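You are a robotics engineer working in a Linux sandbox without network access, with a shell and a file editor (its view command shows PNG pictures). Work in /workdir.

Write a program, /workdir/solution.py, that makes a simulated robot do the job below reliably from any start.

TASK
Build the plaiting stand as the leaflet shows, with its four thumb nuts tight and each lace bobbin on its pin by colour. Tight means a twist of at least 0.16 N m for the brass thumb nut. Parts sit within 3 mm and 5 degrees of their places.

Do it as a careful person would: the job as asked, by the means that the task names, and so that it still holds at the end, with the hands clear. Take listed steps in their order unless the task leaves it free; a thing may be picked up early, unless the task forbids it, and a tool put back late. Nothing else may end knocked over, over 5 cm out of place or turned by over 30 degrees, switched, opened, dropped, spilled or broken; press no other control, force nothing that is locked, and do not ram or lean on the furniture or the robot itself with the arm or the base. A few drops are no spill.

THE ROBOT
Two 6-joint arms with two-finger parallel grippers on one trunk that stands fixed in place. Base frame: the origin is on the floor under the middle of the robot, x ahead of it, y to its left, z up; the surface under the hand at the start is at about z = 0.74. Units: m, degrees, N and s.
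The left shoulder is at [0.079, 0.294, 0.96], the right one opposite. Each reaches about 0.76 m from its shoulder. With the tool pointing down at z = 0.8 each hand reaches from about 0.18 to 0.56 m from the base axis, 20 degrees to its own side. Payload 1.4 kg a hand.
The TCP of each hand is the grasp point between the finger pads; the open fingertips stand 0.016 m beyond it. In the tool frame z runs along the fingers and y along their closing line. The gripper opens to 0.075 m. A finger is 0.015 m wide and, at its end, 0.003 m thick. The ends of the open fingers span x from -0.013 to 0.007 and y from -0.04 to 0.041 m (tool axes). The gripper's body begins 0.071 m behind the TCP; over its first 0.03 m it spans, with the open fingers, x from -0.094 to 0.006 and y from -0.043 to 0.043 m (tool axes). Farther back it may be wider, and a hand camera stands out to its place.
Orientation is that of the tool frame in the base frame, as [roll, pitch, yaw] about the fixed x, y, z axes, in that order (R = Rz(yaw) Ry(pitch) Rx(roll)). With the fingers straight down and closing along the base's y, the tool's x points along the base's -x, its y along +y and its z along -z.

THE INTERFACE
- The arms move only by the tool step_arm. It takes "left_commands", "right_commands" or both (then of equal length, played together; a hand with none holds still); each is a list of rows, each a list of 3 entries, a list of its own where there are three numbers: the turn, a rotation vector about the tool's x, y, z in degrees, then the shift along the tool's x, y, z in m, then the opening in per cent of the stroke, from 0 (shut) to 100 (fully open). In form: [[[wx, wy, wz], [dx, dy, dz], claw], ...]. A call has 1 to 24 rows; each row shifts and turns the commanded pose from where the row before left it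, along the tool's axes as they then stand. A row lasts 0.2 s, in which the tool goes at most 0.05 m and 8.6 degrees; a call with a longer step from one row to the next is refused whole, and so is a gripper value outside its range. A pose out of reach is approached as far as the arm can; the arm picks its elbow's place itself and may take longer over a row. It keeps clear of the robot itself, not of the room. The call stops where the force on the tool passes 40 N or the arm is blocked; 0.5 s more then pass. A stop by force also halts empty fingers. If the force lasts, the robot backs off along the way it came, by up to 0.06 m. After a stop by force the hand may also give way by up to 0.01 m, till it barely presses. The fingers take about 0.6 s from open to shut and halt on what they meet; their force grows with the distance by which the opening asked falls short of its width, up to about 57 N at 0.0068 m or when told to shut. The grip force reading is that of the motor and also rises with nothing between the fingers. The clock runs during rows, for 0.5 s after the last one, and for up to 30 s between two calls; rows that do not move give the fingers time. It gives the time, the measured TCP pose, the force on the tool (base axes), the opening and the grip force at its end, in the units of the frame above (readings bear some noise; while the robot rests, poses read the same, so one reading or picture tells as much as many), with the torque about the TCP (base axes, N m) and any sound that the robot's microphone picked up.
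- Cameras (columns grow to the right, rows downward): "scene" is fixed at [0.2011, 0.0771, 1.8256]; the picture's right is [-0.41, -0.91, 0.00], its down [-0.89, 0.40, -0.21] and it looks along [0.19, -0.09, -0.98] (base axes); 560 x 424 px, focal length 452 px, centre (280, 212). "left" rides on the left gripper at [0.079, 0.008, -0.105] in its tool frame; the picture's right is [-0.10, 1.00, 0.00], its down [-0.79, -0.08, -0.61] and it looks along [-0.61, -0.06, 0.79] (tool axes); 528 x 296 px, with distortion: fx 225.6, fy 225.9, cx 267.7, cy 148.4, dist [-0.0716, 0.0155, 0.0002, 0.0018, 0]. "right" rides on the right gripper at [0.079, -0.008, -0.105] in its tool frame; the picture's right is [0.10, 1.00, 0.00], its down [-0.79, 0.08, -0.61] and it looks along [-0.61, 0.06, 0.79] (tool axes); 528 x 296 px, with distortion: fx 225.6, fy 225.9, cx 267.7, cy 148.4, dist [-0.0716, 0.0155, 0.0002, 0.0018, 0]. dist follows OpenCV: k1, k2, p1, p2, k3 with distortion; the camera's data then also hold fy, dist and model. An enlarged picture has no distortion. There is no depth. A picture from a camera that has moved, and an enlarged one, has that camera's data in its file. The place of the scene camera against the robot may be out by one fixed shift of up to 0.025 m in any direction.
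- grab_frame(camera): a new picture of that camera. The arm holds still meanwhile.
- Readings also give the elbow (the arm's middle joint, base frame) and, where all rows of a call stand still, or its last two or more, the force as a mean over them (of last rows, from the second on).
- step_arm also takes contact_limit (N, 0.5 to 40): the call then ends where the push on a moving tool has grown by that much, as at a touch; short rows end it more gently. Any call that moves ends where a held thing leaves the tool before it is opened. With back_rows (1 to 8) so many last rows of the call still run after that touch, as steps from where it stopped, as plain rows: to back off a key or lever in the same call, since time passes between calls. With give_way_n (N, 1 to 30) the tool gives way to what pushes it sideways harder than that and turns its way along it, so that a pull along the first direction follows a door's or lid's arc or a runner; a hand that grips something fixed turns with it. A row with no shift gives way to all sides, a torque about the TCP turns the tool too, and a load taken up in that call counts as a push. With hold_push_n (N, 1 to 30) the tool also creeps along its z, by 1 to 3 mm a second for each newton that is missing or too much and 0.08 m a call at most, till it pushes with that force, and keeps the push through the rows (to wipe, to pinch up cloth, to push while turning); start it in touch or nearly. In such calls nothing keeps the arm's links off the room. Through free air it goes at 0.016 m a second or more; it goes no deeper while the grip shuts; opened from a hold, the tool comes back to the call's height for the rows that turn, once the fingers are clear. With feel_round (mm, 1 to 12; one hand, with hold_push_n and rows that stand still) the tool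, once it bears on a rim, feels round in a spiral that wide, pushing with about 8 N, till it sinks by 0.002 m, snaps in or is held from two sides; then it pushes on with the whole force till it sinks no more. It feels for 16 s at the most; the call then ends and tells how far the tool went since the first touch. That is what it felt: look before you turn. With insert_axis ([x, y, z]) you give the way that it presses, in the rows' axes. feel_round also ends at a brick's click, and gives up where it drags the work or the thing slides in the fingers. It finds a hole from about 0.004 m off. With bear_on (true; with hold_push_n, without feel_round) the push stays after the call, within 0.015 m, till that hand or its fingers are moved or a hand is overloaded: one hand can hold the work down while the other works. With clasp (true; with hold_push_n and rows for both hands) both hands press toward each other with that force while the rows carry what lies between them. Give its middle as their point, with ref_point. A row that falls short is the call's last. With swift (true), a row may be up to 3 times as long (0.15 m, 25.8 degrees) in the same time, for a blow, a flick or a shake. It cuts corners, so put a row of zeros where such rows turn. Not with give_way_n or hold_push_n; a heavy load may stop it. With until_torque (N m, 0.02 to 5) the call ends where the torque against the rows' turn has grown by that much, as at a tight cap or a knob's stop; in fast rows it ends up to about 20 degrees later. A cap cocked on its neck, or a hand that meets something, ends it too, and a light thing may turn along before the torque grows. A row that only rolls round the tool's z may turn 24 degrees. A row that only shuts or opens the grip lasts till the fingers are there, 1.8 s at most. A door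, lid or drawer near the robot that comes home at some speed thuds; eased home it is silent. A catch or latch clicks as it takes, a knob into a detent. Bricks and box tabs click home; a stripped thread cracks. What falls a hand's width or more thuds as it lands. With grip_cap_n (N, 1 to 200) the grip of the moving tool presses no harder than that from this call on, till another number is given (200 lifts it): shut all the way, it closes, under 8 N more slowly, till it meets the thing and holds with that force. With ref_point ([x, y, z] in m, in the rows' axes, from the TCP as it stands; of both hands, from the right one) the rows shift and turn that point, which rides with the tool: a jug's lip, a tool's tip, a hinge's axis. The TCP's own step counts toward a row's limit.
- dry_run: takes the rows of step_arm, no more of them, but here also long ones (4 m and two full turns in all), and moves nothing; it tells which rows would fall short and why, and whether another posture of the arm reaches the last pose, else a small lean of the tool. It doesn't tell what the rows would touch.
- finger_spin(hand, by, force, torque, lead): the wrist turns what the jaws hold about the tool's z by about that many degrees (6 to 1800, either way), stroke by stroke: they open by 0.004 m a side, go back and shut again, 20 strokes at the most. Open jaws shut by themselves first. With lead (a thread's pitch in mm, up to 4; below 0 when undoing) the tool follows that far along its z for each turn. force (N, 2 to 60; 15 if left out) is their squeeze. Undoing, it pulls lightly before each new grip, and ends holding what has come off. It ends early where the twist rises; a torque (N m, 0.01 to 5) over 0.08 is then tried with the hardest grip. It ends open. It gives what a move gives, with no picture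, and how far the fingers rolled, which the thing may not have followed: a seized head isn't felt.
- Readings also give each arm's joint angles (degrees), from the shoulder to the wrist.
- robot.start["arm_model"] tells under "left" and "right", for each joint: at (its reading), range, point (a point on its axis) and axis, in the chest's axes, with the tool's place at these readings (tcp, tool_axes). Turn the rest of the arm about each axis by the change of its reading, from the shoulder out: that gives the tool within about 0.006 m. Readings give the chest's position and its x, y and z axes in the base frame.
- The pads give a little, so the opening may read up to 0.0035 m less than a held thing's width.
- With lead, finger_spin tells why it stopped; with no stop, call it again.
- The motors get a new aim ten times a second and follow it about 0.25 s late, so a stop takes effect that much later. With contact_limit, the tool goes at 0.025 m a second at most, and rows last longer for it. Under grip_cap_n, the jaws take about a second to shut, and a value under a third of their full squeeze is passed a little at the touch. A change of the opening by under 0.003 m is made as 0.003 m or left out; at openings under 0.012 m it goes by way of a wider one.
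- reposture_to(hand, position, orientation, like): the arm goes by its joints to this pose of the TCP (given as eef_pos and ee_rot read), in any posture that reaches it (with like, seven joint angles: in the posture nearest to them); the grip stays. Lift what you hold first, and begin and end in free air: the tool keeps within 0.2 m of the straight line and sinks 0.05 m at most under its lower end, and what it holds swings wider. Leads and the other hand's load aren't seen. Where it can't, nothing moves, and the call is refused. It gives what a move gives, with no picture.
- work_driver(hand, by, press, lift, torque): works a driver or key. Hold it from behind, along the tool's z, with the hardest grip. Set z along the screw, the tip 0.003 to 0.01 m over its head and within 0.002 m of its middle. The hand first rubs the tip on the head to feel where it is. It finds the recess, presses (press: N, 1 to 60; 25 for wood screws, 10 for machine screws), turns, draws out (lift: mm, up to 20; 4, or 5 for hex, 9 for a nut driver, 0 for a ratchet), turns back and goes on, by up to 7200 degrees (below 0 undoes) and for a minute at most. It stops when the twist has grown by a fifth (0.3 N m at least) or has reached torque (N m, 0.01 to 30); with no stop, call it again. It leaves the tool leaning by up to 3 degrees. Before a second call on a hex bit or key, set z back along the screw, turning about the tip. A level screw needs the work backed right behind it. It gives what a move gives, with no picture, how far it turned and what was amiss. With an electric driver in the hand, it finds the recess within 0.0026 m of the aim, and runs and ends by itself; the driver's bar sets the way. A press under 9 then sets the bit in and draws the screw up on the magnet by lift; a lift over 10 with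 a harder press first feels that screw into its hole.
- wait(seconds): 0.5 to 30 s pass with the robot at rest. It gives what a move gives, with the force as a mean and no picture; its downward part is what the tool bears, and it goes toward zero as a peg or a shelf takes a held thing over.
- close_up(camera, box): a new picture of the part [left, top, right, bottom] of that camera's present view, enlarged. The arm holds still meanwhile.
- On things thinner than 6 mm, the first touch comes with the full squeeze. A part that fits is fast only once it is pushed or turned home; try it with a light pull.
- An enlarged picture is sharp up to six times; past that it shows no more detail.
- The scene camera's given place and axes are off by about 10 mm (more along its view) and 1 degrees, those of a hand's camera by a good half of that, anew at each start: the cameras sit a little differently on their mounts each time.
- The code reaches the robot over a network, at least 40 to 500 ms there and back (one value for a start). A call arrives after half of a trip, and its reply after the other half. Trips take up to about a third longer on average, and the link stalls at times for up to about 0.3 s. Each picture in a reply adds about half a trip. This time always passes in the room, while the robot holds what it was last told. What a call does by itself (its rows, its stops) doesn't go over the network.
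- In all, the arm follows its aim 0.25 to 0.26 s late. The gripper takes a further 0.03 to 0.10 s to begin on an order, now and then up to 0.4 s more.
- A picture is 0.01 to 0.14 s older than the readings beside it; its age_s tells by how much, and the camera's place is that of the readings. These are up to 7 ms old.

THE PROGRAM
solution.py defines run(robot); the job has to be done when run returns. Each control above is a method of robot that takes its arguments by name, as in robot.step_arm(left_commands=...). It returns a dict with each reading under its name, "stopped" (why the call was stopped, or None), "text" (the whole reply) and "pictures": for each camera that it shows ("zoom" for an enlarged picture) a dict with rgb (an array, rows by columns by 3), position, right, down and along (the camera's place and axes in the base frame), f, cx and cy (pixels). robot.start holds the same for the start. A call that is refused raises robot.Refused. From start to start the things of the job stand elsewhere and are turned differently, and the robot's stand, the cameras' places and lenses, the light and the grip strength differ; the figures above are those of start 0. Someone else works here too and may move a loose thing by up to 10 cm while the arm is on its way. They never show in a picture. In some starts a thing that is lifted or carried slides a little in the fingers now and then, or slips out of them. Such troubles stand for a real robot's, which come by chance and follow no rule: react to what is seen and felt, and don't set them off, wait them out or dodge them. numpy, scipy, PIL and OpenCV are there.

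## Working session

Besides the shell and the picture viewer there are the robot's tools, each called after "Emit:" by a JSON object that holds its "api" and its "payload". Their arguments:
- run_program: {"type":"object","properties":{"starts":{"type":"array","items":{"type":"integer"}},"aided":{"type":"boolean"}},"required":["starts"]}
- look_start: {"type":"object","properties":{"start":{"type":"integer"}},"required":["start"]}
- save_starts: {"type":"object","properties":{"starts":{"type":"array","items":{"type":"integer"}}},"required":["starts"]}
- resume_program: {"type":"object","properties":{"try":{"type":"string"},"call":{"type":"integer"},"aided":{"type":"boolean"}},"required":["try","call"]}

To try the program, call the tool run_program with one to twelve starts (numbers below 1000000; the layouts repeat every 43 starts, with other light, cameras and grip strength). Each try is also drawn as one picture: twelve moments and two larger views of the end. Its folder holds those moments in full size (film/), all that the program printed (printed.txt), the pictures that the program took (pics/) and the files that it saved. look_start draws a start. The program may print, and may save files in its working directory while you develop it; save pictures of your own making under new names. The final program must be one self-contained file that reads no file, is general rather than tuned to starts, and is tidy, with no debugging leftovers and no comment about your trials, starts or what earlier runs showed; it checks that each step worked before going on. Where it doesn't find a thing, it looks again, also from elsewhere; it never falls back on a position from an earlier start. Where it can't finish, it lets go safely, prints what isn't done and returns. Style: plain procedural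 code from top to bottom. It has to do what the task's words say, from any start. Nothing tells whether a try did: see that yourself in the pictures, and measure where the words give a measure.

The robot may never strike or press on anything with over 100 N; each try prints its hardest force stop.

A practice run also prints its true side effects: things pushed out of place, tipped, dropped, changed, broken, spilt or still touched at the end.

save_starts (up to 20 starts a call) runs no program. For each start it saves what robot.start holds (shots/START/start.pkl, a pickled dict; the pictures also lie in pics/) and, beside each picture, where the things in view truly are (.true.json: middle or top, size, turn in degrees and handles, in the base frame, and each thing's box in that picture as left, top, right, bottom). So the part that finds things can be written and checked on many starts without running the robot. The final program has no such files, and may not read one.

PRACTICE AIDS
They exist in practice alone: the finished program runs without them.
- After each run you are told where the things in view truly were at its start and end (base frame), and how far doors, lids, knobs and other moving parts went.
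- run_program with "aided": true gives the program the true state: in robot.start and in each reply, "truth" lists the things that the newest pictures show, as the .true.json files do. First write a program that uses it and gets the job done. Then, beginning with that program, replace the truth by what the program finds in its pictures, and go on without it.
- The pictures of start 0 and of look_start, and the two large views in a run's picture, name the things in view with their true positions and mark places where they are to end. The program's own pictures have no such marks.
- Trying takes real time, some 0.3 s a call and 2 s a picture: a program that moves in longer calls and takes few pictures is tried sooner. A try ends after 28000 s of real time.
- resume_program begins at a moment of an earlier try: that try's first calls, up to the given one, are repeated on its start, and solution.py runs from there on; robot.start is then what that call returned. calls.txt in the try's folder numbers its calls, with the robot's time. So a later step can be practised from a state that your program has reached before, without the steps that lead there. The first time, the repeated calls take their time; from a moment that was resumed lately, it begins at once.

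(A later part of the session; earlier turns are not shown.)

Emit:
{"api": "resume_program", "payload": {"try": "032_start17", "call": 347}}

```text
start 17: the program ran to its end; ended at 741 s after 51 calls; force stops 0; side effects: plait nut1 is still touched; picture: runs/033_start17/film.png
truly, at the start (base frame, m): plaiting stand foot middle [0.445, 0.065, 0.784], turned -90.0 degrees; brass counterweight middle [0.259, -0.048, 0.76], turned 125.0 degrees; brass counterweight middle [0.322, -0.097, 0.76], turned -17.0 degrees; stand leg middle [0.53, -0.08, 0.823], turned -90.0 degrees; stand leg middle [0.53, -0.132, 0.823], turned -90.0 degrees; stand leg middle [0.53, -0.184, 0.823], turned -90.0 degrees; stand leg middle [0.53, -0.236, 0.823], turned -90.0 degrees; round stand top middle [0.47, 0.295, 0.784], turned -90.0 degrees; white lace guide middle [0.3, 0.12, 0.764], turned -90.0 degrees; red lace bobbin middle [0.375, -0.127, 0.771], turned -90.0 degrees; red lace bobbin middle [0.445, -0.184, 0.771], turned -90.0 degrees; black lace bobbin middle [0.454, -0.054, 0.771], turned 41.0 degrees; black lace bobbin middle [0.395, -0.335, 0.757], turned 179.0 degrees; teal lace bobbin middle [0.449, -0.288, 0.771], turned 92.0 degrees; teal lace bobbin middle [0.375, -0.07, 0.771], turned -90.0 degrees; orange lace bobbin middle [0.351, -0.173, 0.771], turned 96.0 degrees
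truly, at the end (base frame, m): plaiting stand foot middle [0.445, 0.065, 0.784], turned -90.0 degrees; brass counterweight middle [0.445, 0.065, 0.803], turned 169.0 degrees; brass counterweight middle [0.445, 0.066, 0.791], turned 12.0 degrees; stand leg middle [0.411, 0.1, 0.84], turned -6.0 degrees; stand leg middle [0.408, 0.032, 0.84], turned 0.0 degrees; stand leg middle [0.479, 0.097, 0.84], turned -91.0 degrees; stand leg middle [0.476, 0.029, 0.84], turned -90.0 degrees; round stand top middle [0.441, 0.064, 0.902], turned -95.0 degrees; white lace guide middle [0.3, 0.12, 0.764], turned -90.0 degrees; red lace bobbin middle [0.375, -0.127, 0.771], turned -90.0 degrees; red lace bobbin middle [0.445, -0.184, 0.771], turned -90.0 degrees; black lace bobbin middle [0.454, -0.054, 0.771], turned 41.0 degrees; black lace bobbin middle [0.395, -0.335, 0.757], turned 179.0 degrees; teal lace bobbin middle [0.449, -0.288, 0.771], turned 92.0 degrees; teal lace bobbin middle [0.375, -0.07, 0.771], turned -90.0 degrees; orange lace bobbin middle [0.351, -0.173, 0.771], turned 96.0 degrees
```

```bash
cd /workdir; grep -v '^   \[\|   stand' runs/033_start17/log.txt | cut -c1-260
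```

```text
restored /workdir/runs/032_start17/ck/347_strokes.pkl [array([ 0.1, -0.2, -0.2]), array([0., 0., 0.])]
left 15 29.9560836844294 -90.0439163155706
   nut [-0.05  0.08  1.01] 0.59 foot [436.   64.4 784.5] 0.1
      settle [ 4.2  3.2 -1.5  0.  -0.1  0.1]
      settle [-1.1 -0.3 -3.1  0.2  0.3 -0. ]
0 back t 676.1 miss(tool xy) [-0.7  0.7 -1.5  0.3  0.4  0. ] F [-0.8, 0.2, -1.0] M [-0.02, -0.06, -0.02] gap 0.035 0.1 None ["left joints allow a turn about the tool's z of: [190.0, -50.0]"]
yaw -90.1020187520691
0 turned t 683.9 miss(tool xy) [-0.8 -0.2 -1.5  0.6 -0.3  0.1] F [-1.5, 1.5, 0.9] M [0.03, -0.03, 0.02] gap 0.0196 55.3 None ["left joints allow a turn about the tool's z of: [60.0, -180.0]"]
   nut [-0.06  0.01  1.13] 0.69 foot [436.6  65.2 784.9] 0.7
   nut [-0.   -0.01  0.84] 0.69 foot [436.1  64.6 784.4] 0.2
1 back t 689.8 miss(tool xy) [ 0.4 -0.9 -0.  -0.3 -0.2 -0.2] F [-0.4, 0.8, -0.4] M [-0.01, 0.02, -0.04] gap 0.0346 0.1 None ["left joints allow a turn about the tool's z of: [190.0, -50.0]"]
yaw -89.50609222676948
1 turned t 700.8 miss(tool xy) [ 0.3 -1.  -0.2  0.3  0.1 -0. ] F [-1.2, 1.8, 0.3] M [-0.07, 0.03, 0.05] gap 0.0196 55.0 None ["left joints allow a turn about the tool's z of: [60.0, -180.0]"]
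   nut [-0.02 -0.01  0.75] 0.72 foot [435.2  65.1 784.9] 0.1
   nut [-0.02  0.03  0.89] 0.61 foot [435.7  64.7 784.2] 0.3
2 back t 706.9 miss(tool xy) [-1.1 -1.2  1.1 -0.3 -0.1  0. ] F [-1.1, 1.6, -0.4] M [-0.02, -0.03, -0.02] gap 0.0346 0.0 None ["left joints allow a turn about the tool's z of: [190.0, -50.0]"]
   stop: left stopped in row 14 (left hand): the torque grew by the amount asked; the commanded pose is now the measured one
yaw -24.315430092007396
2 turned t 712.9 miss(tool xy) [-1.6 -0.5  1.8 -0.1  0.4 -0.1] F [-1.6, 1.8, -0.3] M [-0.01, -0.04, -0.06] gap 0.0183 54.5 stopped in row 14 (left hand): the torque grew by the amount asked; the commanded pose is now the measured one ["left joints allow a turn
   nut [-0.01  0.01  1.04] 0.72 foot [435.3  64.3 784.8] 0.4
== checkpoint snug: call 367 t=718.2
   nut [ 0.04 -0.06  1.01] 0.59 foot [434.9  64.7 784.3] 0.0
step 0 t 720.1 miss(tool xy) [-0.9  0.5  1.3 -0.1  0.2  0.2] F [0.0, -0.4, 2.7] M [0.09, -0.03, 0.0] gap 0.0184 54.6 None ["left joints allow a turn about the tool's z of: [190.0, -50.0]"]
step 1 t 720.9 miss(tool xy) [-2.3 -0.1  1.   0.1  0.2  0.3] F [-1.6, -0.4, 1.0] M [0.04, -0.06, 0.06] gap 0.0184 54.4 None ["left joints allow a turn about the tool's z of: [190.0, -50.0]"]
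   nut [ 0.02 -0.01  0.99] 0.59 foot [434.3  64.6 784.1] -0.6
step 2 t 722.2 miss(tool xy) [-1.7  0.6  1.4  0.  -0.   0.7] F [1.6, -1.0, 2.1] M [0.06, 0.1, 0.1] gap 0.0184 54.7 None ["left joints allow a turn about the tool's z of: [180.0, -50.0]"]
step 3 t 723.1 miss(tool xy) [-1.5  0.6  1.2  0.2  0.3  0.8] F [-0.5, 0.1, 0.7] M [0.07, -0.05, 0.1] gap 0.0183 55.0 None ["left joints allow a turn about the tool's z of: [180.0, -60.0]"]
   nut [ 0.02 -0.02  1.04] 0.59 foot [434.7  65.4 784.3] -0.9
step 4 t 724.4 miss(tool xy) [-2.   0.6  1.1  0.1  0.2  0.6] F [-2.0, 1.1, 0.6] M [0.0, -0.04, 0.15] gap 0.0183 54.8 None ["left joints allow a turn about the tool's z of: [180.0, -60.0]"]
step 5 t 725.2 miss(tool xy) [-1.6  0.7  1.2  0.3  0.3  0.7] F [-1.0, 0.4, 2.0] M [0.0, -0.01, 0.09] gap 0.0183 54.9 None ["left joints allow a turn about the tool's z of: [170.0, -60.0]"]
   nut [ 0.02 -0.01  0.91] 0.66 foot [434.6  65.1 784.5] -1.2
step 6 t 726.6 miss(tool xy) [-1.8  0.6  1.4  0.4  0.1  1. ] F [1.0, -0.4, 1.7] M [-0.01, 0.02, 0.17] gap 0.0183 54.9 None ["left joints allow a turn about the tool's z of: [170.0, -70.0]"]
step 7 t 727.5 miss(tool xy) [-1.5  0.9  1.2  0.4  0.3  1.1] F [0.3, -0.4, 4.2] M [-0.03, -0.02, 0.18] gap 0.0183 55.1 None ["left joints allow a turn about the tool's z of: [170.0, -70.0]"]
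   nut [0.02 0.   0.98] 0.72 foot [434.5  65.2 784.5] -1.5
step 8 t 729.1 miss(tool xy) [-1.8  1.4  1.2  0.4  0.4  1.3] F [-1.4, 0.8, 1.6] M [0.06, -0.08, 0.24] gap 0.0183 54.8 None ["left joints allow a turn about the tool's z of: [160.0, -70.0]"]
step 9 t 729.9 miss(tool xy) [-2.   1.1  1.3  0.3  0.4  1.3] F [0.1, -0.3, 2.3] M [0.02, -0.03, 0.24] gap 0.0183 55.2 None ["left joints allow a turn about the tool's z of: [160.0, -80.0]"]
   nut [0.02 0.01 0.92] 0.7 foot [433.8  64.8 784.7] -2.1
step 10 t 731.2 miss(tool xy) [-2.1  1.4  1.4  0.3  0.5  1.5] F [-0.3, 0.8, 1.9] M [-0.03, -0.08, 0.26] gap 0.0183 55.1 None ["left joints allow a turn about the tool's z of: [160.0, -80.0]"]
step 11 t 732.0 miss(tool xy) [-2.3  0.8  1.6  0.5  0.3  2.1] F [2.4, -1.8, 4.0] M [-0.04, 0.04, 0.3] gap 0.0183 55.4 None ["left joints allow a turn about the tool's z of: [150.0, -80.0]"]
   nut [0.01 0.01 0.96] 0.66 foot [433.   64.3 784.9] -2.7
step 12 t 733.3 miss(tool xy) [-2.5  1.4  1.4  0.4  0.4  2.2] F [0.0, 0.0, 2.2] M [-0.02, -0.06, 0.29] gap 0.0183 54.9 None ["left joints allow a turn about the tool's z of: [150.0, -90.0]"]
step 13 t 734.2 miss(tool xy) [-3.   0.8  1.4  0.4  0.3  2.2] F [-0.6, -0.1, 3.3] M [-0.06, 0.0, 0.36] gap 0.0183 55.6 None ["left joints allow a turn about the tool's z of: [150.0, -90.0]"]
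   nut [0.01 0.03 0.91] 0.71 foot [431.9  63.8 784.9] -3.6
step 14 t 735.5 miss(tool xy) [-3.   0.7  1.5  0.5  0.4  2.4] F [-1.1, -0.7, 1.4] M [-0.07, 0.0, 0.42] gap 0.0183 54.6 None ["left joints allow a turn about the tool's z of: [150.0, -90.0]"]
step 15 t 736.4 miss(tool xy) [-3.1  0.5  1.3  0.5  0.6  2.8] F [-1.9, 0.9, 1.2] M [-0.07, -0.02, 0.43] gap 0.0183 54.8 None ["left joints allow a turn about the tool's z of: [140.0, -100.0]"]
   nut [0.01 0.03 0.97] 0.75 foot [431.1  63.3 784.7] -4.3
step 16 t 737.7 miss(tool xy) [-3.2  0.6  1.6  0.5  0.6  3. ] F [2.0, -1.5, 2.7] M [0.01, 0.02, 0.5] gap 0.0184 55.1 None ["left joints allow a turn about the tool's z of: [140.0, -100.0]"]
step 17 t 738.6 miss(tool xy) [-3.6  0.2  1.4  0.6  0.6  3.2] F [-2.6, 0.9, 2.4] M [-0.09, -0.04, 0.48] gap 0.0184 54.9 None ["left joints allow a turn about the tool's z of: [140.0, -100.0]"]
   nut [0.01 0.06 1.1 ] 0.69 foot [430.4  62.8 784.7] -4.9
step 18 t 739.9 miss(tool xy) [-4.   0.3  1.3  0.7  0.7  3.3] F [-1.9, 0.3, 1.8] M [-0.02, -0.01, 0.48] gap 0.0185 54.7 None ["left joints allow a turn about the tool's z of: [130.0, -110.0]"]
step 19 t 740.7 miss(tool xy) [-4.3  0.7  1.4  0.6  0.7  3. ] F [-1.2, -0.2, 2.7] M [-0.04, 0.01, 0.46] gap 0.0186 54.7 None ["left joints allow a turn about the tool's z of: [130.0, -110.0]"]
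   nut [0.03 0.05 0.86] 0.65 foot [430.7  63.2 784.8] -5.3
```

```bash
cd /workdir; grep -n "plan top" runs/025_start17/log.txt; sed -n '/plan top/,$p' runs/025_start17/log.txt | cut -c1-200
```

```text
157:plan top left tilt 10 cost 2.4 yaws -1 0
plan top left tilt 10 cost 2.4 yaws -1 0
inspect top 0.85 [ 0.6 -2.8 -0.7  0.2  0.  -0.2]
   [043_inspect_top t=391.4]
      settle [ 1.1 -1.6 -0.1 -0.6 -0.1  0. ]
      settle [ 1.6  0.   0.  -0.3 -0.1  0.1]
      settle [ 1.7 -0.5  0.2 -0.3 -0.2  0. ]
   at grip [ 0.9 -0.3 -0.2 -0.1 -0.   0. ]
   closed 0.0602 54.9 [-2.  -0.1 -0.3  0.1  0.3  0. ]
   stand 0.77 [ 0.73 -3.1   1.22 -0.09  0.02  0.02]
   [044_stand t=408.6]
   hold 0.74 [-0.06 -0.04 -0.54  0.06  0.1  -0.35]
   [045_hold t=408.6]
== checkpoint hover_top: call 243 t=410.4
   attempt 0 [ 4.3 -1.9 -2.8] drift [0. 0. 0.] [2.7, -1.2, 3.0] 413.1
   stand 0.74 [-0.17  0.92 -0.5   0.01 -0.    0.35]
   [046_stand t=413.1]
   hold 0.78 [ 0.05  0.02 -0.1  -0.08 -0.07 -0.21]
   [047_hold t=413.1]
      seen [ 4.4 -2.8 -2.2] unseen [-1.6  0.9  1.6]
   attempt 1 [ 3.5 -1.1 -1.3] drift [ 2.1 -0.9  0. ] [2.1, -0.3, 3.7] 416.6
   stand 0.71 [ 1.59  0.56  0.64  0.    0.   -0.26]
   [048_stand t=416.6]
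   hold 0.79 [ 0.02  0.02 -0.02 -0.05 -0.06 -0.1 ]
   [049_hold t=416.6]
      seen [ 3.4 -2.6 -3.4] unseen [-2.5  1.5  2.5]
   attempt 2 [ 0.7 -0.6 -0.6] drift [ 3.9 -1.5  0. ] [1.5, -0.9, 2.5] 420.1
   stand 0.76 [-1.11  0.14 -0.09 -0.01  0.    0.11]
   [050_stand t=420.1]
   hold 0.8 [ 0.01  0.03 -0.04 -0.03 -0.03 -0.04]
   [051_hold t=420.1]
      seen [ 4.4 -2.2 -3. ] unseen [-2.2  1.3  2.2]
   attempt 3 [-4.3  0.9 -0.1] drift [ 4.2 -1.8  0. ] [2.4, -1.7, 5.6] 423.6
   stand 0.79 [ 0.5   0.29  0.35  0.    0.   -0.2 ]
   [052_stand t=423.6]
   hold 0.8 [ 0.02  0.02  0.01 -0.01  0.03 -0.02]
   [053_hold t=423.6]
      seen [-2.6 -0.7 -2.7] unseen [-1.8  1.1  1.9]
   attempt 4 [ 2.6 -1.1 -1.5] drift [ 2.1 -1.3  0. ] [1.4, -0.9, 3.5] 427.2
   stand 0.76 [-0.    0.02  0.94  0.01 -0.   -0.64]
   [054_stand t=427.2]
   hold 0.81 [ 0.02  0.01 -0.02 -0.    0.01  0.  ]
   [055_hold t=427.2]
      seen [ 4.4 -2.2 -4.4] unseen [-3.2  2.   3.3]
   attempt 5 [ -4.1   3.5 -10.3] drift [ 3.4 -1.9  0. ] [2.1, -0.6, -1.4] 430.8
   down [-0.   1.5 -2.3] [1.8, -0.9, 2.1]
   stand 0.76 [ 0.31  1.43 -2.2  -0.    0.04  0.29]
   [056_stand t=436.9]
   placed 0.79 [ 0.   0.  -0.1  0.   0.   0. ]
== checkpoint set_top: call 265 t=438.4
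```

```bash
cd /workdir; python3 - <<'E'
import cv2,numpy as np,glob
d='/workdir/runs/025_start17/dbg/'
ims=[cv2.resize(cv2.imread(d+f),None,fx=1.5,fy=1.5) for f in ('044_stand.jpg','045_hold.jpg','054_stand.jpg','056_stand.jpg')]
cv2.imwrite('/tmp/a.png',np.vstack([np.hstack(ims[i:i+2]) for i in (0,2)]))
E
```

```text
(no output)
```

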